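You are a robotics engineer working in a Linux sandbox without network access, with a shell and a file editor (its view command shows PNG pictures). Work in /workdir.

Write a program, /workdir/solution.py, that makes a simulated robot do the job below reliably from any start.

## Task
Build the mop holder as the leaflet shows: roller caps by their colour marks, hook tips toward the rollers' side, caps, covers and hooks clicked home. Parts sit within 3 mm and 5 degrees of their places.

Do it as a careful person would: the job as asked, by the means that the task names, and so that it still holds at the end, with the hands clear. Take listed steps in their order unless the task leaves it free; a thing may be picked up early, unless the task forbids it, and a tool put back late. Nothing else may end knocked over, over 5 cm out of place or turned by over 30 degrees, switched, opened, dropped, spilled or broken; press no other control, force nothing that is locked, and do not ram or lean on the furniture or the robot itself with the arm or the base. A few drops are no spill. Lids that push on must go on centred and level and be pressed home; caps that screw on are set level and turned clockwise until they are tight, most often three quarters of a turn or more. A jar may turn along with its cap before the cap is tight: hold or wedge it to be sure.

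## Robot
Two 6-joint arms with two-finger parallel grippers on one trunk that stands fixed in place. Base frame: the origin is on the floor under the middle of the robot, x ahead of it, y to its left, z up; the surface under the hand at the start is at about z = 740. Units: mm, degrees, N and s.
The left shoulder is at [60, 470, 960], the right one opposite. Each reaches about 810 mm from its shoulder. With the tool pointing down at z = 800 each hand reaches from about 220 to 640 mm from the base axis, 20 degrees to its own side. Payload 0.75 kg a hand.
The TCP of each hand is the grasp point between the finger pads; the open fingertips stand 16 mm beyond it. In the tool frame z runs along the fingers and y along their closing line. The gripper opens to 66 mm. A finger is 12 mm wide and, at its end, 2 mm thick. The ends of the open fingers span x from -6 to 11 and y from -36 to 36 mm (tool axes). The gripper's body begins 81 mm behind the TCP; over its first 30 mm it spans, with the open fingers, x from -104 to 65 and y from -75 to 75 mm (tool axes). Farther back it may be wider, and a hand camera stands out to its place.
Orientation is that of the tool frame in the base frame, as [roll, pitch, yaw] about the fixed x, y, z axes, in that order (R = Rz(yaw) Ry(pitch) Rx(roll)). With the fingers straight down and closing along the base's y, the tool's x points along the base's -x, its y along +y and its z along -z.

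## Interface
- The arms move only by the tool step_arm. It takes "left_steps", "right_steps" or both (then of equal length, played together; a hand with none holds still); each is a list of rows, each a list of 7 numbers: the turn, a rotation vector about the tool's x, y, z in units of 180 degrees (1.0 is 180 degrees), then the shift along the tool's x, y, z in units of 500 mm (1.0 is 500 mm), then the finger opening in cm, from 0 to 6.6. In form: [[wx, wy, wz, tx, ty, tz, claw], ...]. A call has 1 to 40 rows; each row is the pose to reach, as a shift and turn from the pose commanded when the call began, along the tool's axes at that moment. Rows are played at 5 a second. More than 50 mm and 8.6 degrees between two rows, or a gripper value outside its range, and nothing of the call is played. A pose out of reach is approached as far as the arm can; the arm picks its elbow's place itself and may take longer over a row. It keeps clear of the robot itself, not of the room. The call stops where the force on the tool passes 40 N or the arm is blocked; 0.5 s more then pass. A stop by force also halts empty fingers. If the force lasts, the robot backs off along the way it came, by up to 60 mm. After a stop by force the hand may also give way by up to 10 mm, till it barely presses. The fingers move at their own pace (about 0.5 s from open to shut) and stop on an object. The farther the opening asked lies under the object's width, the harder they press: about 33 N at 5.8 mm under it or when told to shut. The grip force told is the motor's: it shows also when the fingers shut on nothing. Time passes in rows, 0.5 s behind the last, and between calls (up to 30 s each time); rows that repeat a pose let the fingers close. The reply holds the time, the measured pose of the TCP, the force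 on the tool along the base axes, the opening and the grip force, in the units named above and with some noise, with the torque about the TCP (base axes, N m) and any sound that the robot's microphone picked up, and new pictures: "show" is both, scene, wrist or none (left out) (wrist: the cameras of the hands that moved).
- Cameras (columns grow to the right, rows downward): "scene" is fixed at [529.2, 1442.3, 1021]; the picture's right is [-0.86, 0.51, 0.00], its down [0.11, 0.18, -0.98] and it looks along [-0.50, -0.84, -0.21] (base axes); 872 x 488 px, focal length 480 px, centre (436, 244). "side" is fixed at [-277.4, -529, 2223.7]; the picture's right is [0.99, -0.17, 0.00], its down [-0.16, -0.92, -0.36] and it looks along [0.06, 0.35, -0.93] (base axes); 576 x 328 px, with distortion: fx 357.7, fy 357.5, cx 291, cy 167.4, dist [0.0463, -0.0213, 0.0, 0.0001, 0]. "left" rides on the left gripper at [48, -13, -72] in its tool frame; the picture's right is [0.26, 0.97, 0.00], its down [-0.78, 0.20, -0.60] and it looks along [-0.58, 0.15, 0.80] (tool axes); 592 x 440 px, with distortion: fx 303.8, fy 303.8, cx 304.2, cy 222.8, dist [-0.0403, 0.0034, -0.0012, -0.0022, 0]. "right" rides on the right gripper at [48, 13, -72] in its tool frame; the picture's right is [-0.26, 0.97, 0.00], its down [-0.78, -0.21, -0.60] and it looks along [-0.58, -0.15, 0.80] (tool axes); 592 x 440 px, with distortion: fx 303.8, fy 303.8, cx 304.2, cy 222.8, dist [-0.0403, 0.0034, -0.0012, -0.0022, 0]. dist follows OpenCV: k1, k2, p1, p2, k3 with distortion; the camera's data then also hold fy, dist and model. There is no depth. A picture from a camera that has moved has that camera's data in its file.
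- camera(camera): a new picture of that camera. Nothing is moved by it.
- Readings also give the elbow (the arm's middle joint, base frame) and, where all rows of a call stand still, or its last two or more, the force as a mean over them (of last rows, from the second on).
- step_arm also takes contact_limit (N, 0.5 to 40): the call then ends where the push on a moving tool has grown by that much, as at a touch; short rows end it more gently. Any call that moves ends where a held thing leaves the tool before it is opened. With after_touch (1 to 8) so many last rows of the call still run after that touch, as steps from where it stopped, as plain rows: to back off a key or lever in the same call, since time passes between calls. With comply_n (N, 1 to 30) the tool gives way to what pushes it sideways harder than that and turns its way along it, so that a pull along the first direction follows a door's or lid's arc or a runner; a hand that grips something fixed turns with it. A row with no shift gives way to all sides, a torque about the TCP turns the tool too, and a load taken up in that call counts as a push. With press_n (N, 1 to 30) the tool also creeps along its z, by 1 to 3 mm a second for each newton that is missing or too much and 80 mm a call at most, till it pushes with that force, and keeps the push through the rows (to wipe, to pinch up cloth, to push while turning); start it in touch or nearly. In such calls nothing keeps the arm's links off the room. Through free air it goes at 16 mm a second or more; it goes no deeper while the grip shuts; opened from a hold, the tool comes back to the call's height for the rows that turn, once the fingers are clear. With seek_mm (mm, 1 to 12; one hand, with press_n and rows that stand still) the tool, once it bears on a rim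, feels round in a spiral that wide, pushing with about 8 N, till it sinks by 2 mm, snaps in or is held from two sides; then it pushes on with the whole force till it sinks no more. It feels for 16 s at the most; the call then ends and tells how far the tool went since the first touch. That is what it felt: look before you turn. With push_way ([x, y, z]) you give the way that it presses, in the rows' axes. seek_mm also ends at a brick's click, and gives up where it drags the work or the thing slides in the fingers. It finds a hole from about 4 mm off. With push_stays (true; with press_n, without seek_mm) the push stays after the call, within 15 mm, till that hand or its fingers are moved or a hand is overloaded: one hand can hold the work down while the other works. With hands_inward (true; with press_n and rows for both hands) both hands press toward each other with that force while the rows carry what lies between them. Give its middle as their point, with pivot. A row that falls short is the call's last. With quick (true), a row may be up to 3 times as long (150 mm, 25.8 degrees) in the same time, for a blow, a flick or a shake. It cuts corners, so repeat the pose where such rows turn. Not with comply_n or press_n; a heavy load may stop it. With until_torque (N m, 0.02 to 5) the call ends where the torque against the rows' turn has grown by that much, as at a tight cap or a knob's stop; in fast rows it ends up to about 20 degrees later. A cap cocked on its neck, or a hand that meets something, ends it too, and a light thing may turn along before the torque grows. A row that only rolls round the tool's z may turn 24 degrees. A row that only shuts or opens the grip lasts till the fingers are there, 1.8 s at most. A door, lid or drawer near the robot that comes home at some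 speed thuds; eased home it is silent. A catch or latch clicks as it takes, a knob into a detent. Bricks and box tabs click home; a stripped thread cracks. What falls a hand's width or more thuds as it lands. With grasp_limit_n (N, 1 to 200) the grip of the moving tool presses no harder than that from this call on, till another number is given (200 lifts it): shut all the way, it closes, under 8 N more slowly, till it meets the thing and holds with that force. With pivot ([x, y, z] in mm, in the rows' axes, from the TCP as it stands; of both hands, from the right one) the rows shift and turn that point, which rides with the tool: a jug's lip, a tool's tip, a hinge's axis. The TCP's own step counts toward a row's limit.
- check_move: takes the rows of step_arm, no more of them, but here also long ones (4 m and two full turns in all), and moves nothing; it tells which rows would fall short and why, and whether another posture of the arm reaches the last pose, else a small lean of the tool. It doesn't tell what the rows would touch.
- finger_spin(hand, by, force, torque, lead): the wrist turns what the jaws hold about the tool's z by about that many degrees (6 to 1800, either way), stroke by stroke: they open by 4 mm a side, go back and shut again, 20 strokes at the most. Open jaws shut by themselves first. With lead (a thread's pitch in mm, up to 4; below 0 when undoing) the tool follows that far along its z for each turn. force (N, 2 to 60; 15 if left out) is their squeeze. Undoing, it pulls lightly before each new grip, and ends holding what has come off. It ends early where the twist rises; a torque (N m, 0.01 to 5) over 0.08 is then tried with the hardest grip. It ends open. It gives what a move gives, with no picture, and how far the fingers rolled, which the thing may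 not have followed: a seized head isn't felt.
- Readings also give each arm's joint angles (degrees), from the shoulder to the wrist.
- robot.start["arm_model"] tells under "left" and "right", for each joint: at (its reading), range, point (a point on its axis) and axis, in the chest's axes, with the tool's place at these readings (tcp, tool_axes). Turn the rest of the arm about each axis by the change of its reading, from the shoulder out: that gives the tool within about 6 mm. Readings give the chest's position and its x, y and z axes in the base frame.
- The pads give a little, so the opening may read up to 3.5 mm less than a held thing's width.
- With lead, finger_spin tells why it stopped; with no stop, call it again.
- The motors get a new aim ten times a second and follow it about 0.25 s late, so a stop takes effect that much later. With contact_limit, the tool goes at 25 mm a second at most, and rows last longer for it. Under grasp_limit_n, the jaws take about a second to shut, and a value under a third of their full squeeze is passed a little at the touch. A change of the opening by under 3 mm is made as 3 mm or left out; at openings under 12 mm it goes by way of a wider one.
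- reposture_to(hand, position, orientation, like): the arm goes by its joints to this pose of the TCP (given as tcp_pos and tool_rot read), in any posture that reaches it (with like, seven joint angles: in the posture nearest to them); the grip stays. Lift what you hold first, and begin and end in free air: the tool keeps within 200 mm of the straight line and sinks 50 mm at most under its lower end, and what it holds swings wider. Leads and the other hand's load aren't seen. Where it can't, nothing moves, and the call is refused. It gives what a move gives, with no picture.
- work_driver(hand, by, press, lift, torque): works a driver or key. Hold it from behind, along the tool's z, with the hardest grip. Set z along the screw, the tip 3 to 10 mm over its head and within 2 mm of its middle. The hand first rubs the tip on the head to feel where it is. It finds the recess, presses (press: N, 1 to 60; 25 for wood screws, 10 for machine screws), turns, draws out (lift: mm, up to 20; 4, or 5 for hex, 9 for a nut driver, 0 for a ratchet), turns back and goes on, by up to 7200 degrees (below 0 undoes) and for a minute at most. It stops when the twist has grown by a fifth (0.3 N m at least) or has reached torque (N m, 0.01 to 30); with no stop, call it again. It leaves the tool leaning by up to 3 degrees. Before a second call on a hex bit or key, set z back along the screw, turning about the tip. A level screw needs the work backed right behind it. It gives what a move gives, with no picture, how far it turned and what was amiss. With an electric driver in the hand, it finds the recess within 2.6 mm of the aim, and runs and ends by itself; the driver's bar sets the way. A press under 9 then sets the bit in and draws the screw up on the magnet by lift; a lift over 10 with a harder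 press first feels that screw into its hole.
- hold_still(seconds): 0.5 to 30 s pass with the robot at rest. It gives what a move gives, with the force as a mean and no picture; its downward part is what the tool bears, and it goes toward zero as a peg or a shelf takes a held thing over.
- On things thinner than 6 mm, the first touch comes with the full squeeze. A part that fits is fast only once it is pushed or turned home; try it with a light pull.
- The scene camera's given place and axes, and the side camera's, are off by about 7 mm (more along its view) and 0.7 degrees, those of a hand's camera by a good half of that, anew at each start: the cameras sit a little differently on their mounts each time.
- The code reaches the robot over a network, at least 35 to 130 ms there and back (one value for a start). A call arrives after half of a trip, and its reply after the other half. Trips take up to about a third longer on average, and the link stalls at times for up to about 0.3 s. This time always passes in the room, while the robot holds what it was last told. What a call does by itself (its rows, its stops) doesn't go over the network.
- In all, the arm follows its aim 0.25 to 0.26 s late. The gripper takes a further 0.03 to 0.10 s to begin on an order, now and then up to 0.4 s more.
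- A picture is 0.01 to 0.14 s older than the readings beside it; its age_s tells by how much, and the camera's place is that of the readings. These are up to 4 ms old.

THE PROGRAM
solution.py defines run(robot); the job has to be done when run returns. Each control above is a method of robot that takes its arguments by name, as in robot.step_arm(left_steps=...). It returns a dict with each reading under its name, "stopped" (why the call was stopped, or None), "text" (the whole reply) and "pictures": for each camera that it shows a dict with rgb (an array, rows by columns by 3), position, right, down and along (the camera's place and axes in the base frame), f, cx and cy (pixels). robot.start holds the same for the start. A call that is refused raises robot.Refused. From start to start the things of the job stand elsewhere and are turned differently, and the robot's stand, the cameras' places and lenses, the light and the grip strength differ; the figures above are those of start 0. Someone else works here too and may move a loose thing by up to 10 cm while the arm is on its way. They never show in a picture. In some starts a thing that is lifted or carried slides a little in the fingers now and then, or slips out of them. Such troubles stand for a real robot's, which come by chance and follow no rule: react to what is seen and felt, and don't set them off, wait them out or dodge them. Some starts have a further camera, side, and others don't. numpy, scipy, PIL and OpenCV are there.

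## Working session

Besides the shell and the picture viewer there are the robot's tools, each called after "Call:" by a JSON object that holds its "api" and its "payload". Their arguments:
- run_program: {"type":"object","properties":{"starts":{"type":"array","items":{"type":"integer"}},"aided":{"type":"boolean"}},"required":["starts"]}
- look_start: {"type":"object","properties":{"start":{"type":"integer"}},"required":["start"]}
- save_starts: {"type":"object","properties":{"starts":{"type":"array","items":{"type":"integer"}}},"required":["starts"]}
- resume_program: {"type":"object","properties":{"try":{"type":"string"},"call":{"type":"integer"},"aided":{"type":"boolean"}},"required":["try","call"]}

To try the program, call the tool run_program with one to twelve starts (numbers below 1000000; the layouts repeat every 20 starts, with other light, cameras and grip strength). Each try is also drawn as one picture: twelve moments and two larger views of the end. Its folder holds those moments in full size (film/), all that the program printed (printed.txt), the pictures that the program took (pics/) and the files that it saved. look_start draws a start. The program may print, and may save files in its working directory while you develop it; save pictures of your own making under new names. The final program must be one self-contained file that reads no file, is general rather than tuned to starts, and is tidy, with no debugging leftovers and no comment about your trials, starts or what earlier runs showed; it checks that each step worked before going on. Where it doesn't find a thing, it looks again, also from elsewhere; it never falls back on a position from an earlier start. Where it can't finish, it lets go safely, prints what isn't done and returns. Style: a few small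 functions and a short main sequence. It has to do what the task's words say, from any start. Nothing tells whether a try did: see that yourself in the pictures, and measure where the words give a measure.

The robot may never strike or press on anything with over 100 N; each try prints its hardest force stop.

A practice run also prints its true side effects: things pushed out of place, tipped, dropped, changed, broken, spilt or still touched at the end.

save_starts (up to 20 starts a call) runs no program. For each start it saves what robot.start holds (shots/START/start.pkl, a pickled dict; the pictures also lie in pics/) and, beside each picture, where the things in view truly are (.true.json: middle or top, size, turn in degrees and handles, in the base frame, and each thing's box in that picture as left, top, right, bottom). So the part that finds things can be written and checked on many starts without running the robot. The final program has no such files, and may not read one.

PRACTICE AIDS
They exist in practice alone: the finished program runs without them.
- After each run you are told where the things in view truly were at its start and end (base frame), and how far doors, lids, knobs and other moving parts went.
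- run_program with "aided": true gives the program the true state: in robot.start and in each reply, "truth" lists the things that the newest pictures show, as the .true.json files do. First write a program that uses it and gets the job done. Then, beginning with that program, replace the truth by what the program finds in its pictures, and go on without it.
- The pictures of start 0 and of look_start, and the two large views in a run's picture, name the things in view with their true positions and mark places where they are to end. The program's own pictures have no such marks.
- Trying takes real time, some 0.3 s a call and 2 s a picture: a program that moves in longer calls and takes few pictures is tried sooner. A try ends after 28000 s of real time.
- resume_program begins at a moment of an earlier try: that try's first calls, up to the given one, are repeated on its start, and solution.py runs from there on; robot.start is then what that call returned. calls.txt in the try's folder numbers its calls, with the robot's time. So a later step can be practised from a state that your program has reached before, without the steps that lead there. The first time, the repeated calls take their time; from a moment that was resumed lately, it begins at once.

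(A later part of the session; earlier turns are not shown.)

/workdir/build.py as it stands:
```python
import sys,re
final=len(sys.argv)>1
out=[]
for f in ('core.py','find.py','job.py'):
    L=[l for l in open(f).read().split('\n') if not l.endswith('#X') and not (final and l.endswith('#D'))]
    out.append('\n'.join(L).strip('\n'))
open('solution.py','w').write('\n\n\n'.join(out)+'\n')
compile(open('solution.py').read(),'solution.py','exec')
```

Call:
{"api": "run_program", "payload": {"starts": [702,723,745,771,792,813,838,859,860,887,909,934], "aided": false}}

```text
start 702: the program ran to its end; ended at 1226 s after 982 calls; force stops 0; side effects: none; picture: runs/034_start702/film.png
truly, at the start (base frame, mm): mop holder plate middle [475.0, -92.0, 763.0], turned -78.0 degrees; rubber roller middle [316.0, 311.0, 756.0], turned -2.0 degrees; rubber roller middle [339.0, 267.0, 756.0], turned 96.0 degrees; rubber roller middle [323.0, 199.0, 756.0], turned 37.0 degrees; rubber roller middle [393.0, 323.0, 756.0], turned 96.0 degrees; rubber roller middle [398.0, 273.0, 756.0], turned 96.0 degrees; rubber roller middle [404.0, 224.0, 756.0], turned 96.0 degrees; spirit level middle [535.0, -502.0, 751.0], turned -94.0 degrees; red roller cap middle [550.0, 323.0, 752.0], turned -148.0 degrees; red roller cap middle [472.0, 332.0, 752.0], turned 96.0 degrees; blue roller cap middle [543.0, 239.0, 752.0], turned 96.0 degrees; blue roller cap middle [441.0, 243.0, 752.0], turned -2.0 degrees; green roller cap middle [580.0, 277.0, 752.0], turned 97.0 degrees; green roller cap middle [478.0, 282.0, 752.0], turned 96.0 degrees; cloth hook middle [340.0, -396.0, 755.0], turned 21.0 degrees; cloth hook middle [350.0, -453.0, 755.0], turned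 -149.0 degrees
truly, at the end (base frame, mm): mop holder plate middle [390.0, -67.0, 763.0], turned -92.0 degrees; rubber roller middle [399.0, -158.0, 764.0], turned -63.0 degrees; rubber roller middle [401.0, -93.0, 764.0], turned -44.0 degrees; rubber roller middle [398.0, -208.0, 764.0], turned -39.0 degrees; rubber roller middle [402.0, -42.0, 764.0], turned -25.0 degrees; rubber roller middle [406.0, 72.0, 764.0], turned 78.0 degrees; red roller cap middle [406.0, 72.0, 784.0], turned 176.0 degrees; red roller cap middle [404.0, 22.0, 784.0], turned 50.0 degrees; blue roller cap middle [402.0, -43.0, 784.0], turned 19.0 degrees; blue roller cap middle [401.0, -93.0, 784.0], turned -108.0 degrees; green roller cap middle [397.0, -208.0, 784.0], turned 35.0 degrees; green roller cap middle [399.0, -158.0, 784.0], turned 48.0 degrees; cloth hook middle [365.0, -9.0, 774.0], turned -92.0 degrees; cloth hook middle [357.0, -239.0, 774.0], turned -94.0 degrees; cloth hook middle [368.0, 106.0, 774.0], turned -91.0 degrees; cloth hook middle [361.0, -124.0, 774.0], turned -93.0 degrees

start 723: the program ran to its end; ended at 1230 s after 916 calls; force stops 0; side effects: none; picture: runs/034_start723/film.png
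truly, at the start (base frame, mm): mop holder plate middle [491.0, -85.0, 763.0], turned 65.0 degrees; rubber roller middle [333.0, 314.0, 756.0], turned 91.0 degrees; rubber roller middle [334.0, 264.0, 756.0], turned 91.0 degrees; rubber roller middle [312.0, 207.0, 756.0], turned 156.0 degrees; rubber roller middle [421.0, 320.0, 756.0], turned 64.0 degrees; rubber roller middle [394.0, 264.0, 756.0], turned 91.0 degrees; rubber roller middle [430.0, 213.0, 756.0], turned -13.0 degrees; spirit level middle [539.0, -507.0, 751.0], turned 179.0 degrees; red roller cap middle [575.0, 329.0, 752.0], turned 44.0 degrees; red roller cap middle [501.0, 327.0, 752.0], turned -108.0 degrees; blue roller cap middle [573.0, 217.0, 752.0], turned 85.0 degrees; blue roller cap middle [474.0, 215.0, 752.0], turned 91.0 degrees; green roller cap middle [562.0, 264.0, 752.0], turned -114.0 degrees; green roller cap middle [474.0, 265.0, 752.0], turned 91.0 degrees; cloth hook middle [372.0, -371.0, 755.0], turned 81.0 degrees; cloth hook middle [380.0, -472.0, 755.0], turned -18.0 degrees
truly, at the end (base frame, mm): mop holder plate middle [379.0, -87.0, 763.0], turned 91.0 degrees; rubber roller middle [364.0, 53.0, 764.0], turned 77.0 degrees; rubber roller middle [365.0, 3.0, 764.0], turned -163.0 degrees; rubber roller middle [366.0, -63.0, 764.0], turned 82.0 degrees; rubber roller middle [367.0, -112.0, 764.0], turned -74.0 degrees; rubber roller middle [369.0, -177.0, 764.0], turned 47.0 degrees; rubber roller middle [370.0, -227.0, 764.0], turned -71.0 degrees; spirit level middle [354.0, -30.0, 759.0], turned -89.0 degrees; red roller cap middle [369.0, -177.0, 784.0], turned -74.0 degrees; red roller cap middle [370.0, -227.0, 784.0], turned -123.0 degrees; blue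 roller cap middle [367.0, -112.0, 784.0], turned 12.0 degrees; blue roller cap middle [366.0, -62.0, 784.0], turned 17.0 degrees; green roller cap middle [365.0, 3.0, 784.0], turned -157.0 degrees; green roller cap middle [364.0, 53.0, 784.0], turned 76.0 degrees; cloth hook middle [407.0, -144.0, 774.0], turned 91.0 degrees; cloth hook middle [409.0, -259.0, 774.0], turned 89.0 degrees

start 745: the program ran to its end; ended at 1281 s after 1001 calls; force stops 0; side effects: none; picture: runs/034_start745/film.png
truly, at the start (base frame, mm): mop holder plate middle [500.0, -80.0, 763.0], turned -89.0 degrees; rubber roller middle [340.0, 325.0, 756.0], turned 90.0 degrees; rubber roller middle [340.0, 275.0, 756.0], turned 90.0 degrees; rubber roller middle [296.0, 103.0, 752.0], turned 53.0 degrees; rubber roller middle [400.0, 325.0, 756.0], turned 90.0 degrees; rubber roller middle [400.0, 275.0, 756.0], turned 90.0 degrees; rubber roller middle [400.0, 225.0, 756.0], turned 90.0 degrees; spirit level middle [541.0, -456.0, 751.0], turned -28.0 degrees; red roller cap middle [530.0, 336.0, 752.0], turned 68.0 degrees; red roller cap middle [480.0, 325.0, 752.0], turned 90.0 degrees; blue roller cap middle [540.0, 225.0, 752.0], turned 90.0 degrees; blue roller cap middle [492.0, 173.0, 748.0], turned -108.0 degrees; green roller cap middle [586.0, 246.0, 752.0], turned -21.0 degrees; green roller cap middle [448.0, 288.0, 752.0], turned 11.0 degrees; cloth hook middle [341.0, -379.0, 755.0], turned 1.0 degrees; cloth hook middle [371.0, -491.0, 755.0], turned -28.0 degrees
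truly, at the end (base frame, mm): mop holder plate middle [377.0, -81.0, 763.0], turned -89.0 degrees; rubber roller middle [392.0, -221.0, 764.0], turned 31.0 degrees; rubber roller middle [391.0, -170.0, 764.0], turned 47.0 degrees; rubber roller middle [387.0, 9.0, 764.0], turned 54.0 degrees; rubber roller middle [389.0, -106.0, 764.0], turned -58.0 degrees; rubber roller middle [386.0, 59.0, 764.0], turned 77.0 degrees; rubber roller middle [388.0, -56.0, 764.0], turned 110.0 degrees; spirit level middle [402.0, -138.0, 759.0], turned 91.0 degrees; red roller cap middle [387.0, 9.0, 784.0], turned 70.0 degrees; red roller cap middle [386.0, 59.0, 784.0], turned 62.0 degrees; blue roller cap middle [389.0, -106.0, 784.0], turned 46.0 degrees; blue roller cap middle [388.0, -56.0, 784.0], turned -90.0 degrees; green roller cap middle [391.0, -221.0, 784.0], turned -138.0 degrees; green roller cap middle [390.0, -171.0, 784.0], turned -60.0 degrees; cloth hook middle [351.0, -139.0, 774.0], turned -90.0 degrees; cloth hook middle [346.0, 91.0, 774.0], turned -89.0 degrees

start 771: the program ran to its end; ended at 1151 s after 927 calls; force stops 0; side effects: none; picture: runs/034_start771/film.png
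truly, at the start (base frame, mm): mop holder plate middle [435.0, -35.0, 763.0], turned -84.0 degrees; rubber roller middle [301.0, 397.0, 756.0], turned -26.0 degrees; rubber roller middle [313.0, 335.0, 756.0], turned 92.0 degrees; rubber roller middle [344.0, 273.0, 756.0], turned 117.0 degrees; rubber roller middle [404.0, 388.0, 756.0], turned -24.0 degrees; rubber roller middle [373.0, 337.0, 756.0], turned 92.0 degrees; rubber roller middle [405.0, 284.0, 756.0], turned -175.0 degrees; spirit level middle [384.0, -309.0, 751.0], turned -20.0 degrees; red roller cap middle [512.0, 391.0, 752.0], turned 92.0 degrees; red roller cap middle [452.0, 389.0, 752.0], turned 92.0 degrees; blue roller cap middle [497.0, 243.0, 748.0], turned -38.0 degrees; blue roller cap middle [455.0, 290.0, 752.0], turned 92.0 degrees; green roller cap middle [513.0, 341.0, 752.0], turned 92.0 degrees; green roller cap middle [453.0, 339.0, 752.0], turned 92.0 degrees; cloth hook middle [296.0, -335.0, 766.0], turned -84.0 degrees; cloth hook middle [296.0, -415.0, 766.0], turned -100.0 degrees
truly, at the end (base frame, mm): mop holder plate middle [374.0, -19.0, 763.0], turned -93.0 degrees; rubber roller middle [380.0, -159.0, 764.0], turned 169.0 degrees; rubber roller middle [383.0, -109.0, 764.0], turned 30.0 degrees; rubber roller middle [387.0, 6.0, 764.0], turned 161.0 degrees; rubber roller middle [385.0, -44.0, 764.0], turned 18.0 degrees; rubber roller middle [392.0, 121.0, 764.0], turned 75.0 degrees; rubber roller middle [391.0, 71.0, 764.0], turned 154.0 degrees; red roller cap middle [392.0, 121.0, 784.0], turned 59.0 degrees; blue roller cap middle [385.0, -44.0, 784.0], turned 170.0 degrees; blue roller cap middle [387.0, 6.0, 784.0], turned 60.0 degrees; green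 roller cap middle [382.0, -109.0, 784.0], turned 106.0 degrees; green roller cap middle [380.0, -159.0, 784.0], turned 14.0 degrees; cloth hook middle [355.0, 155.0, 774.0], turned -92.0 degrees; cloth hook middle [350.0, 40.0, 774.0], turned -93.0 degrees; cloth hook middle [345.0, -75.0, 774.0], turned -93.0 degrees; cloth hook middle [340.0, -190.0, 774.0], turned -93.0 degrees

start 792: the program ran to its end; ended at 1167 s after 884 calls; force stops 0; side effects: none; picture: runs/034_start792/film.png
truly, at the start (base frame, mm): mop holder plate middle [474.0, 8.0, 763.0], turned -99.0 degrees; rubber roller middle [270.0, 449.0, 756.0], turned -174.0 degrees; rubber roller middle [287.0, 388.0, 756.0], turned 91.0 degrees; rubber roller middle [310.0, 324.0, 756.0], turned -35.0 degrees; rubber roller middle [346.0, 438.0, 756.0], turned 91.0 degrees; rubber roller middle [347.0, 388.0, 756.0], turned 91.0 degrees; rubber roller middle [380.0, 334.0, 756.0], turned 155.0 degrees; spirit level middle [351.0, -431.0, 747.0], turned -129.0 degrees; red roller cap middle [486.0, 440.0, 752.0], turned 91.0 degrees; red roller cap middle [444.0, 413.0, 752.0], turned -41.0 degrees; blue roller cap middle [528.0, 336.0, 752.0], turned 163.0 degrees; blue roller cap middle [448.0, 333.0, 752.0], turned 151.0 degrees; green roller cap middle [526.0, 383.0, 752.0], turned 23.0 degrees; green roller cap middle [396.0, 387.0, 752.0], turned 118.0 degrees; cloth hook middle [308.0, -261.0, 755.0], turned -5.0 degrees; cloth hook middle [301.0, -348.0, 755.0], turned -172.0 degrees
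truly, at the end (base frame, mm): mop holder plate middle [369.0, 42.0, 763.0], turned -89.0 degrees; rubber roller middle [384.0, -98.0, 764.0], turned -99.0 degrees; rubber roller middle [381.0, 18.0, 764.0], turned -177.0 degrees; rubber roller middle [383.0, -47.0, 764.0], turned 147.0 degrees; rubber roller middle [379.0, 132.0, 764.0], turned 48.0 degrees; rubber roller middle [377.0, 183.0, 764.0], turned 62.0 degrees; rubber roller middle [380.0, 68.0, 764.0], turned 142.0 degrees; spirit level middle [394.0, -15.0, 759.0], turned 91.0 degrees; red roller cap middle [377.0, 183.0, 784.0], turned 48.0 degrees; red roller cap middle [379.0, 133.0, 784.0], turned -85.0 degrees; blue roller cap middle [380.0, 68.0, 784.0], turned 120.0 degrees; blue roller cap middle [381.0, 18.0, 784.0], turned 152.0 degrees; green roller cap middle [383.0, -47.0, 784.0], turned -66.0 degrees; green roller cap middle [384.0, -97.0, 784.0], turned -47.0 degrees; cloth hook middle [344.0, -16.0, 774.0], turned -91.0 degrees; cloth hook middle [346.0, -131.0, 774.0], turned -91.0 degrees

start 813: the program ran to its end; ended at 1159 s after 938 calls; force stops 0; side effects: none; picture: runs/034_start813/film.png
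truly, at the start (base frame, mm): mop holder plate middle [516.0, -27.0, 763.0], turned -88.0 degrees; rubber roller middle [340.0, 375.0, 756.0], turned 90.0 degrees; rubber roller middle [340.0, 325.0, 756.0], turned 90.0 degrees; rubber roller middle [344.0, 258.0, 756.0], turned -97.0 degrees; rubber roller middle [400.0, 375.0, 756.0], turned 90.0 degrees; rubber roller middle [434.0, 321.0, 756.0], turned -55.0 degrees; rubber roller middle [400.0, 275.0, 756.0], turned 90.0 degrees; spirit level middle [518.0, -348.0, 751.0], turned -153.0 degrees; red roller cap middle [584.0, 380.0, 752.0], turned -5.0 degrees; red roller cap middle [456.0, 388.0, 752.0], turned -90.0 degrees; blue roller cap middle [509.0, 228.0, 748.0], turned 151.0 degrees; blue roller cap middle [480.0, 275.0, 752.0], turned 90.0 degrees; green roller cap middle [540.0, 340.0, 752.0], turned -21.0 degrees; green roller cap middle [480.0, 325.0, 752.0], turned 90.0 degrees; cloth hook middle [345.0, -340.0, 755.0], turned 169.0 degrees; cloth hook middle [389.0, -389.0, 755.0], turned -77.0 degrees
truly, at the end (base frame, mm): mop holder plate middle [377.0, -9.0, 763.0], turned -87.0 degrees; rubber roller middle [396.0, -147.0, 764.0], turned 37.0 degrees; rubber roller middle [382.0, 132.0, 764.0], turned 78.0 degrees; rubber roller middle [390.0, -33.0, 764.0], turned -34.0 degrees; rubber roller middle [393.0, -97.0, 764.0], turned 33.0 degrees; rubber roller middle [388.0, 17.0, 764.0], turned -37.0 degrees; rubber roller middle [385.0, 82.0, 764.0], turned 64.0 degrees; spirit level middle [404.0, -64.0, 759.0], turned -87.0 degrees; red roller cap middle [382.0, 132.0, 784.0], turned -47.0 degrees; red roller cap middle [385.0, 82.0, 784.0], turned -72.0 degrees; blue roller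 cap middle [390.0, -33.0, 784.0], turned -175.0 degrees; blue roller cap middle [388.0, 17.0, 784.0], turned 62.0 degrees; green roller cap middle [393.0, -98.0, 784.0], turned -19.0 degrees; green roller cap middle [396.0, -148.0, 784.0], turned 33.0 degrees; cloth hook middle [353.0, -67.0, 774.0], turned -87.0 degrees; cloth hook middle [347.0, 48.0, 774.0], turned -88.0 degrees

start 838: the program ran to its end; ended at 1179 s after 945 calls; force stops 0; side effects: none; picture: runs/034_start838/film.png
truly, at the start (base frame, mm): mop holder plate middle [542.0, -34.0, 763.0], turned -94.0 degrees; rubber roller middle [333.0, 389.0, 756.0], turned 89.0 degrees; rubber roller middle [332.0, 339.0, 756.0], turned 89.0 degrees; rubber roller middle [336.0, 297.0, 756.0], turned 172.0 degrees; rubber roller middle [393.0, 388.0, 756.0], turned 89.0 degrees; rubber roller middle [392.0, 338.0, 756.0], turned 89.0 degrees; rubber roller middle [391.0, 288.0, 756.0], turned 89.0 degrees; spirit level middle [527.0, -414.0, 751.0], turned 81.0 degrees; red roller cap middle [571.0, 405.0, 752.0], turned -87.0 degrees; red roller cap middle [437.0, 404.0, 752.0], turned -23.0 degrees; blue roller cap middle [534.0, 265.0, 752.0], turned -154.0 degrees; blue roller cap middle [481.0, 236.0, 748.0], turned 28.0 degrees; green roller cap middle [576.0, 337.0, 752.0], turned -48.0 degrees; green roller cap middle [444.0, 328.0, 752.0], turned -14.0 degrees; cloth hook middle [353.0, -355.0, 755.0], turned -8.0 degrees; cloth hook middle [386.0, -403.0, 755.0], turned 39.0 degrees
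truly, at the end (base frame, mm): mop holder plate middle [375.0, -15.0, 763.0], turned -89.0 degrees; rubber roller middle [389.0, -104.0, 764.0], turned 16.0 degrees; rubber roller middle [390.0, -155.0, 764.0], turned 31.0 degrees; rubber roller middle [387.0, -39.0, 764.0], turned -127.0 degrees; rubber roller middle [384.0, 126.0, 764.0], turned 60.0 degrees; rubber roller middle [386.0, 11.0, 764.0], turned 107.0 degrees; rubber roller middle [385.0, 76.0, 764.0], turned 60.0 degrees; spirit level middle [401.0, -72.0, 759.0], turned 92.0 degrees; red roller cap middle [385.0, 75.0, 784.0], turned -146.0 degrees; red roller cap middle [384.0, 125.0, 784.0], turned 24.0 degrees; blue roller cap middle [386.0, 10.0, 784.0], turned -122.0 degrees; blue roller cap middle [387.0, -40.0, 784.0], turned 60.0 degrees; green roller cap middle [390.0, -155.0, 784.0], turned -138.0 degrees; green roller cap middle [389.0, -105.0, 784.0], turned 47.0 degrees; cloth hook middle [349.0, -73.0, 774.0], turned -89.0 degrees; cloth hook middle [347.0, 42.0, 774.0], turned -89.0 degrees

start 859: the program ran to its end; ended at 1289 s after 1002 calls; force stops 0; side effects: none; picture: runs/034_start859/film.png
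truly, at the start (base frame, mm): mop holder plate middle [507.0, -28.0, 763.0], turned -87.0 degrees; rubber roller middle [290.0, 375.0, 756.0], turned 90.0 degrees; rubber roller middle [290.0, 325.0, 756.0], turned 90.0 degrees; rubber roller middle [290.0, 275.0, 756.0], turned 90.0 degrees; rubber roller middle [350.0, 375.0, 756.0], turned 90.0 degrees; rubber roller middle [350.0, 325.0, 756.0], turned 90.0 degrees; rubber roller middle [327.0, 224.0, 752.0], turned -85.0 degrees; spirit level middle [345.0, -444.0, 751.0], turned 159.0 degrees; red roller cap middle [514.0, 365.0, 752.0], turned -136.0 degrees; red roller cap middle [440.0, 396.0, 752.0], turned -25.0 degrees; blue roller cap middle [521.0, 259.0, 752.0], turned 93.0 degrees; blue roller cap middle [430.0, 275.0, 752.0], turned 90.0 degrees; green roller cap middle [531.0, 312.0, 752.0], turned -157.0 degrees; green roller cap middle [403.0, 331.0, 752.0], turned 21.0 degrees; cloth hook middle [286.0, -303.0, 755.0], turned 19.0 degrees; cloth hook middle [296.0, -415.0, 766.0], turned -100.0 degrees
truly, at the end (base frame, mm): mop holder plate middle [369.0, -18.0, 763.0], turned -88.0 degrees; rubber roller middle [384.0, -107.0, 764.0], turned 137.0 degrees; rubber roller middle [385.0, -157.0, 764.0], turned 33.0 degrees; rubber roller middle [378.0, 73.0, 764.0], turned 77.0 degrees; rubber roller middle [381.0, -43.0, 764.0], turned 167.0 degrees; rubber roller middle [376.0, 122.0, 764.0], turned 77.0 degrees; rubber roller middle [380.0, 8.0, 764.0], turned -39.0 degrees; spirit level middle [395.0, -74.0, 759.0], turned -88.0 degrees; red roller cap middle [376.0, 123.0, 784.0], turned -164.0 degrees; red roller cap middle [378.0, 73.0, 784.0], turned -85.0 degrees; blue roller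 cap middle [382.0, -42.0, 784.0], turned 112.0 degrees; blue roller cap middle [380.0, 8.0, 784.0], turned 62.0 degrees; green roller cap middle [385.0, -157.0, 784.0], turned 131.0 degrees; green roller cap middle [384.0, -107.0, 784.0], turned -36.0 degrees; cloth hook middle [344.0, -76.0, 774.0], turned -89.0 degrees; cloth hook middle [337.0, 154.0, 774.0], turned -88.0 degrees

start 860: the program ran to its end; ended at 1203 s after 952 calls; force stops 0; side effects: none; picture: runs/034_start860/film.png
truly, at the start (base frame, mm): mop holder plate middle [427.0, -80.0, 763.0], turned -94.0 degrees; rubber roller middle [290.0, 325.0, 756.0], turned 90.0 degrees; rubber roller middle [290.0, 275.0, 756.0], turned 90.0 degrees; rubber roller middle [290.0, 225.0, 756.0], turned 90.0 degrees; rubber roller middle [365.0, 343.0, 756.0], turned 143.0 degrees; rubber roller middle [335.0, 276.0, 756.0], turned 8.0 degrees; rubber roller middle [350.0, 225.0, 756.0], turned 90.0 degrees; spirit level middle [444.0, -529.0, 747.0], turned 176.0 degrees; red roller cap middle [490.0, 325.0, 752.0], turned 90.0 degrees; red roller cap middle [430.0, 325.0, 752.0], turned 90.0 degrees; blue roller cap middle [495.0, 176.0, 748.0], turned 105.0 degrees; blue roller cap middle [400.0, 213.0, 752.0], turned -95.0 degrees; green roller cap middle [524.0, 270.0, 752.0], turned -152.0 degrees; green roller cap middle [430.0, 275.0, 752.0], turned 90.0 degrees; cloth hook middle [310.0, -377.0, 755.0], turned -173.0 degrees; cloth hook middle [297.0, -437.0, 755.0], turned -122.0 degrees
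truly, at the end (base frame, mm): mop holder plate middle [373.0, 102.0, 763.0], turned -92.0 degrees; rubber roller middle [382.0, 12.0, 764.0], turned 178.0 degrees; rubber roller middle [380.0, -38.0, 764.0], turned -77.0 degrees; rubber roller middle [389.0, 242.0, 764.0], turned 87.0 degrees; rubber roller middle [386.0, 127.0, 764.0], turned 87.0 degrees; rubber roller middle [384.0, 77.0, 764.0], turned -25.0 degrees; rubber roller middle [387.0, 192.0, 764.0], turned 57.0 degrees; spirit level middle [395.0, 44.0, 759.0], turned -92.0 degrees; red roller cap middle [387.0, 192.0, 784.0], turned 42.0 degrees; red roller cap middle [389.0, 242.0, 784.0], turned 57.0 degrees; blue roller cap middle [384.0, 77.0, 784.0], turned 88.0 degrees; blue roller cap middle [385.0, 127.0, 784.0], turned 173.0 degrees; green roller cap middle [382.0, 12.0, 784.0], turned 160.0 degrees; green roller cap middle [380.0, -38.0, 784.0], turned -32.0 degrees; cloth hook middle [341.0, -69.0, 774.0], turned -92.0 degrees; cloth hook middle [344.0, 46.0, 774.0], turned -92.0 degrees

start 887: the program ran to its end; ended at 1336 s after 1056 calls; force stops 0; side effects: none; picture: runs/034_start887/film.png
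truly, at the start (base frame, mm): mop holder plate middle [573.0, 14.0, 763.0], turned -105.0 degrees; rubber roller middle [375.0, 429.0, 756.0], turned 90.0 degrees; rubber roller middle [375.0, 379.0, 756.0], turned 90.0 degrees; rubber roller middle [366.0, 276.0, 752.0], turned 57.0 degrees; rubber roller middle [435.0, 429.0, 756.0], turned 90.0 degrees; rubber roller middle [435.0, 379.0, 756.0], turned 90.0 degrees; rubber roller middle [441.0, 337.0, 756.0], turned 176.0 degrees; spirit level middle [600.0, -275.0, 751.0], turned 15.0 degrees; red roller cap middle [568.0, 450.0, 752.0], turned 179.0 degrees; red roller cap middle [515.0, 429.0, 752.0], turned 90.0 degrees; blue roller cap middle [610.0, 329.0, 752.0], turned 118.0 degrees; blue roller cap middle [499.0, 339.0, 752.0], turned -100.0 degrees; green roller cap middle [617.0, 385.0, 752.0], turned 97.0 degrees; green roller cap middle [515.0, 379.0, 752.0], turned 90.0 degrees; cloth hook middle [415.0, -321.0, 755.0], turned 141.0 degrees; cloth hook middle [378.0, -392.0, 755.0], turned -174.0 degrees
truly, at the end (base frame, mm): mop holder plate middle [419.0, 30.0, 763.0], turned -89.0 degrees; rubber roller middle [433.0, -60.0, 764.0], turned 30.0 degrees; rubber roller middle [428.0, 170.0, 764.0], turned 61.0 degrees; rubber roller middle [435.0, -110.0, 764.0], turned 58.0 degrees; rubber roller middle [429.0, 120.0, 764.0], turned 30.0 degrees; rubber roller middle [430.0, 55.0, 764.0], turned 76.0 degrees; rubber roller middle [431.0, 5.0, 764.0], turned 101.0 degrees; spirit level middle [445.0, -27.0, 759.0], turned 91.0 degrees; red roller cap middle [429.0, 120.0, 784.0], turned 45.0 degrees; red roller cap middle [428.0, 170.0, 784.0], turned 46.0 degrees; blue roller cap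 middle [431.0, 55.0, 784.0], turned 87.0 degrees; blue roller cap middle [432.0, 5.0, 784.0], turned -174.0 degrees; green roller cap middle [435.0, -110.0, 784.0], turned 22.0 degrees; green roller cap middle [433.0, -60.0, 784.0], turned 2.0 degrees; cloth hook middle [389.0, 202.0, 774.0], turned -87.0 degrees; cloth hook middle [396.0, -143.0, 774.0], turned -90.0 degrees

start 909: the program ran to its end; ended at 1283 s after 1007 calls; force stops 0; side effects: none; picture: runs/034_start909/film.png
truly, at the start (base frame, mm): mop holder plate middle [533.0, -82.0, 763.0], turned -97.0 degrees; rubber roller middle [326.0, 337.0, 756.0], turned 91.0 degrees; rubber roller middle [326.0, 287.0, 756.0], turned 91.0 degrees; rubber roller middle [327.0, 237.0, 756.0], turned 91.0 degrees; rubber roller middle [394.0, 330.0, 756.0], turned -169.0 degrees; rubber roller middle [388.0, 269.0, 756.0], turned -18.0 degrees; rubber roller middle [361.0, 174.0, 752.0], turned -14.0 degrees; spirit level middle [529.0, -464.0, 751.0], turned 63.0 degrees; red roller cap middle [526.0, 339.0, 752.0], turned 91.0 degrees; red roller cap middle [466.0, 338.0, 752.0], turned 91.0 degrees; blue roller cap middle [569.0, 255.0, 752.0], turned 135.0 degrees; blue roller cap middle [494.0, 185.0, 748.0], turned 54.0 degrees; green roller cap middle [526.0, 289.0, 752.0], turned 91.0 degrees; green roller cap middle [466.0, 288.0, 752.0], turned 91.0 degrees; cloth hook middle [369.0, -389.0, 755.0], turned 39.0 degrees; cloth hook middle [352.0, -535.0, 751.0], turned -168.0 degrees
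truly, at the end (base frame, mm): mop holder plate middle [381.0, -66.0, 763.0], turned -90.0 degrees; rubber roller middle [393.0, -156.0, 764.0], turned 76.0 degrees; rubber roller middle [393.0, -206.0, 764.0], turned 44.0 degrees; rubber roller middle [393.0, -91.0, 764.0], turned -44.0 degrees; rubber roller middle [393.0, 74.0, 764.0], turned 161.0 degrees; rubber roller middle [393.0, -41.0, 764.0], turned -123.0 degrees; rubber roller middle [393.0, 25.0, 764.0], turned 1.0 degrees; spirit level middle [406.0, -124.0, 759.0], turned 91.0 degrees; red roller cap middle [393.0, 24.0, 784.0], turned 61.0 degrees; red roller cap middle [393.0, 74.0, 784.0], turned 60.0 degrees; blue roller cap middle [393.0, -41.0, 784.0], turned 92.0 degrees; blue roller cap middle [393.0, -91.0, 784.0], turned -20.0 degrees; green roller cap middle [394.0, -156.0, 784.0], turned 31.0 degrees; green roller cap middle [394.0, -206.0, 784.0], turned 16.0 degrees; cloth hook middle [354.0, 107.0, 774.0], turned -89.0 degrees; cloth hook middle [355.0, -238.0, 774.0], turned -91.0 degrees

start 934: the program ran to its end; ended at 4054 s after 2882 calls; force stops 0; side effects: none; picture: runs/034_start934/film.png
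truly, at the start (base frame, mm): mop holder plate middle [506.0, -24.0, 763.0], turned 51.0 degrees; rubber roller middle [388.0, 390.0, 756.0], turned 90.0 degrees; rubber roller middle [387.0, 340.0, 756.0], turned 90.0 degrees; rubber roller middle [387.0, 290.0, 756.0], turned 90.0 degrees; rubber roller middle [448.0, 390.0, 756.0], turned 90.0 degrees; rubber roller middle [447.0, 340.0, 756.0], turned 90.0 degrees; rubber roller middle [427.0, 225.0, 752.0], turned -39.0 degrees; spirit level middle [595.0, -347.0, 751.0], turned 22.0 degrees; red roller cap middle [600.0, 405.0, 752.0], turned -60.0 degrees; red roller cap middle [530.0, 409.0, 752.0], turned 57.0 degrees; blue roller cap middle [605.0, 270.0, 752.0], turned 68.0 degrees; blue roller cap middle [513.0, 293.0, 752.0], turned -143.0 degrees; green roller cap middle [587.0, 339.0, 752.0], turned 90.0 degrees; green roller cap middle [527.0, 339.0, 752.0], turned 90.0 degrees; cloth hook middle [416.0, -357.0, 755.0], turned -55.0 degrees; cloth hook middle [398.0, -413.0, 755.0], turned 144.0 degrees
truly, at the end (base frame, mm): mop holder plate middle [431.0, -18.0, 763.0], turned 91.0 degrees; rubber roller middle [418.0, 72.0, 764.0], turned 31.0 degrees; rubber roller middle [418.0, 122.0, 764.0], turned 60.0 degrees; rubber roller middle [419.0, 7.0, 764.0], turned -14.0 degrees; rubber roller middle [421.0, -109.0, 764.0], turned 31.0 degrees; rubber roller middle [421.0, -158.0, 764.0], turned 30.0 degrees; rubber roller middle [419.0, -43.0, 764.0], turned -8.0 degrees; spirit level middle [407.0, 39.0, 759.0], turned 90.0 degrees; red roller cap middle [421.0, -158.0, 784.0], turned -43.0 degrees; red roller cap middle [343.0, -246.0, 748.0], turned -55.0 degrees; blue roller cap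 middle [603.0, 270.0, 752.0], turned 66.0 degrees; blue roller cap middle [514.0, 297.0, 752.0], turned -146.0 degrees; green roller cap middle [589.0, 339.0, 752.0], turned 86.0 degrees; green roller cap middle [529.0, 342.0, 752.0], turned 88.0 degrees; cloth hook middle [416.0, -357.0, 755.0], turned -43.0 degrees; cloth hook middle [398.0, -413.0, 755.0], turned 131.0 degrees
Not done, as no red could be mounted: red, blue, blue, green, green, hook, hook, hook, hook, cover, cover
```

View /workdir/runs/034_start934/film.png

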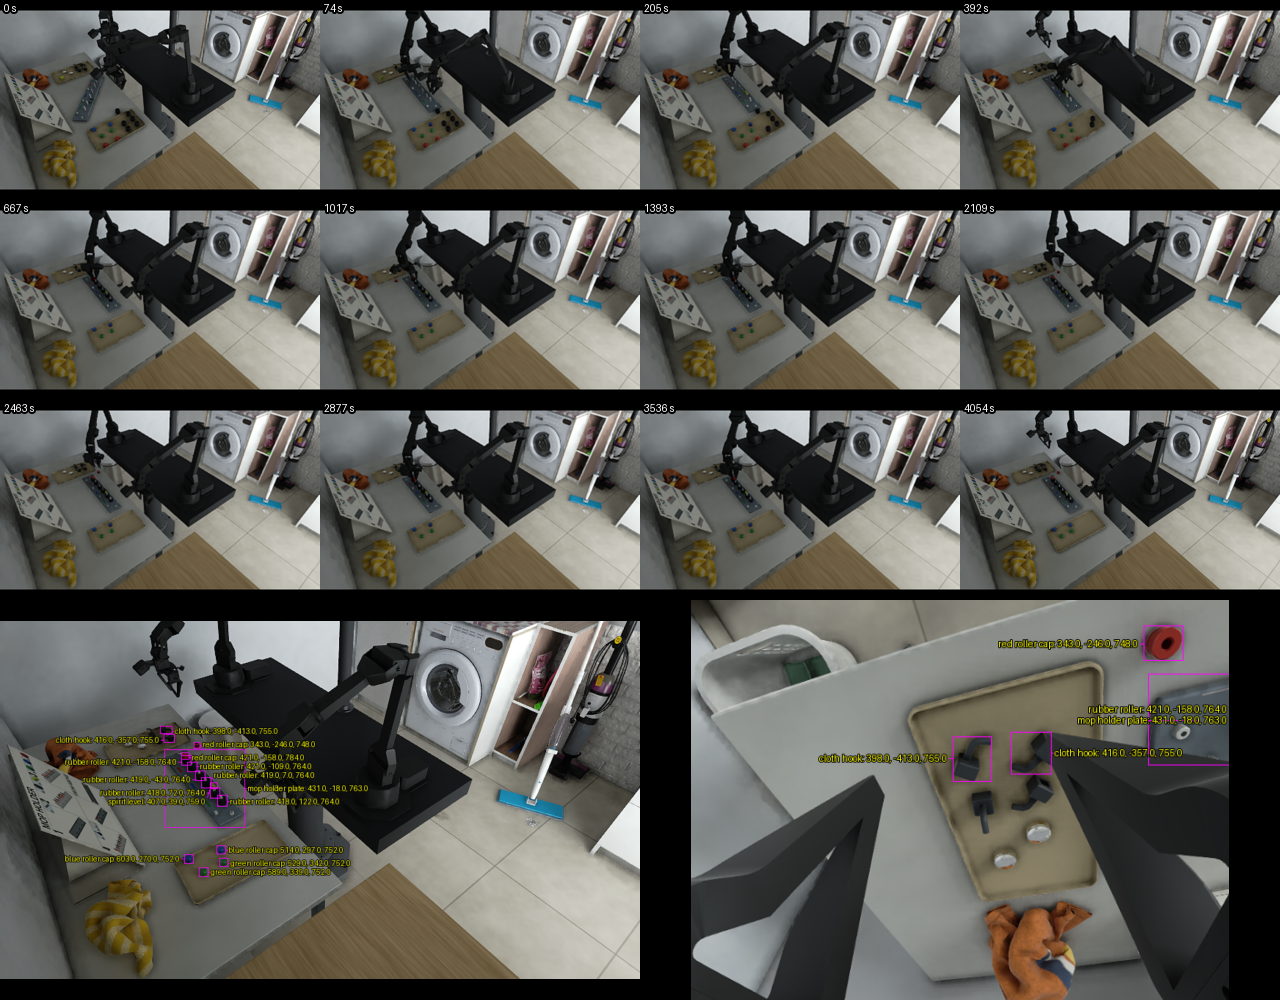

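```bash
cd /workdir && for d in runs/034_start*; do echo $d $(wc -c < $d/printed.txt); done; ls runs/034_start934; ls runs/034_start934/pics | grep png | sort -n | tr '\n' ' ' | cut -c1-2500; python3 build.py
```

```text
runs/034_start702 0
runs/034_start723 0
runs/034_start745 0
runs/034_start771 0
runs/034_start792 0
runs/034_start813 0
runs/034_start838 0
runs/034_start859 0
runs/034_start860 0
runs/034_start887 0
runs/034_start909 0
runs/034_start934 106
calls.txt
film
film.png
pics
printed.txt
solution.py
000_left.png 000_right.png 000_scene.png 000_side.png 003_right.png 007_right.png 009_right.png 012_right.png 014_right.png 015_left.png 020_left.png 022_left.png 025_left.png 027_left.png 031_left.png 033_right.png 036_left.png 043_right.png 073_left.png 078_right.png 082_left.png 084_left.png 087_left.png 089_left.png 092_right.png 094_right.png 097_right.png 099_right.png 102_right.png 115_right.png 135_right.png 140_left.png 152_left.png 166_left.png 171_right.png 181_right.png 212_right.png 216_left.png 225_left.png 238_left.png 243_right.png 252_right.png 275_right.png 278_left.png 289_left.png 311_left.png 314_left.png 326_left.png 351_left.png 354_left.png 364_left.png 386_left.png 388_left.png 397_left.png 421_left.png 423_left.png 432_left.png 436_left.png 446_left.png 461_left.png 465_right.png 475_right.png 501_right.png 504_left.png 525_left.png 527_left.png 529_left.png 531_left.png 533_left.png 535_left.png 537_left.png 550_left.png 562_left.png 566_right.png 576_right.png 595_right.png 617_right.png 640_right.png 651_right.png 654_right.png 656_right.png 658_right.png 667_right.png 689_right.png 709_right.png 731_right.png 742_right.png 745_right.png 747_right.png 749_right.png 758_right.png 778_right.png 798_right.png 820_right.png 832_right.png 835_right.png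 838_right.png 840_right.png 847_right.png 865_right.png 886_right.png 904_right.png 915_right.png 919_right.png 921_right.png 923_right.png 933_right.png 951_right.png 971_right.png 992_right.png 1003_right.png 1006_right.png 1009_right.png 1011_right.png 1019_right.png 1034_right.png 1053_right.png 1073_right.png 1084_right.png 1087_right.png 1089_right.png 1091_right.png 1102_right.png 1123_right.png 1138_right.png 1162_right.png 1174_right.png 1177_right.png 1179_right.png 1181_right.png 1190_right.png 1209_right.png 1227_right.png 1244_right.png 1255_right.png 1258_right.png 1260_right.png 1262_right.png 1274_right.png 1291_right.png 1312_right.png 1333_right.png 1345_right.png 1348_right.png 1350_right.png 1352_right.png 1363_right.png 1382_right.png 1403_right.png 1420_right.png 1431_right.png 1434_right.png 1436_right.png 1438_right.png 1448_right.png 1467_right.png 1487_right.png 1508_right.png 1519_right.png 1522_right.png 1524_right.png 1526_right.png 1536_right.png 1553_right.png 1573_right.png 1593_right.png 1605_right.png 1608_right.png 1610_right.png 1613_right.png 1622_right.png 1642_right.png 1661_right.png 1676_right.png 1688_right.png 1692_right.png 1694_right.png 16
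```

```bash
cd /workdir && python3 - <<'E'
import cv2,glob,numpy as np
ims=[]
for k in (432,436,446,504,525,527,529,531,533,535,537,550,562,566,576,595):
    f=glob.glob('runs/034_start934/pics/%03d_*.png'%k)[0]; o=cv2.imread(f); o=(255*(o/255.)**.75).astype(np.uint8); cv2.putText(o,str(k),(4,22),0,.8,(0,255,255),2); ims.append(cv2.resize(o,None,fx=.75,fy=.75,interpolation=cv2.INTER_AREA))
cv2.imwrite('v/a.png',np.vstack([np.hstack(ims[i:i+4]) for i in range(0,16,4)]))
E
sed -n 500,540p runs/034_start934/calls.txt | tr '\n' ';'
```

```text
500 632.7 s step_arm;501 632.8 s camera;502 633.6 s step_arm;503 634.4 s step_arm;504 635.2 s step_arm;505 636.1 s step_arm;506 636.8 s step_arm;507 637.6 s step_arm;508 638.4 s step_arm;509 639.2 s step_arm;510 640.4 s step_arm;511 642.4 s step_arm;512 643.5 s step_arm;513 643.6 s camera;514 645.2 s step_arm;515 648.6 s step_arm;516 652.1 s step_arm;517 652.2 s camera;518 653.8 s step_arm;519 655.8 s step_arm;520 656.6 s step_arm;521 657.4 s step_arm;522 658.2 s step_arm;523 659.8 s step_arm;524 660.9 s step_arm;525 662.5 s step_arm;526 664.5 s step_arm;527 664.6 s camera;528 665.9 s step_arm;529 666.7 s step_arm;530 667.6 s step_arm;531 668.4 s step_arm;532 669.2 s step_arm;533 670.0 s step_arm;534 670.8 s step_arm;535 671.7 s step_arm;536 672.5 s step_arm;537 673.3 s step_arm;538 674.1 s step_arm;539 678.3 s step_arm;540 682.5 s step_arm;
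```

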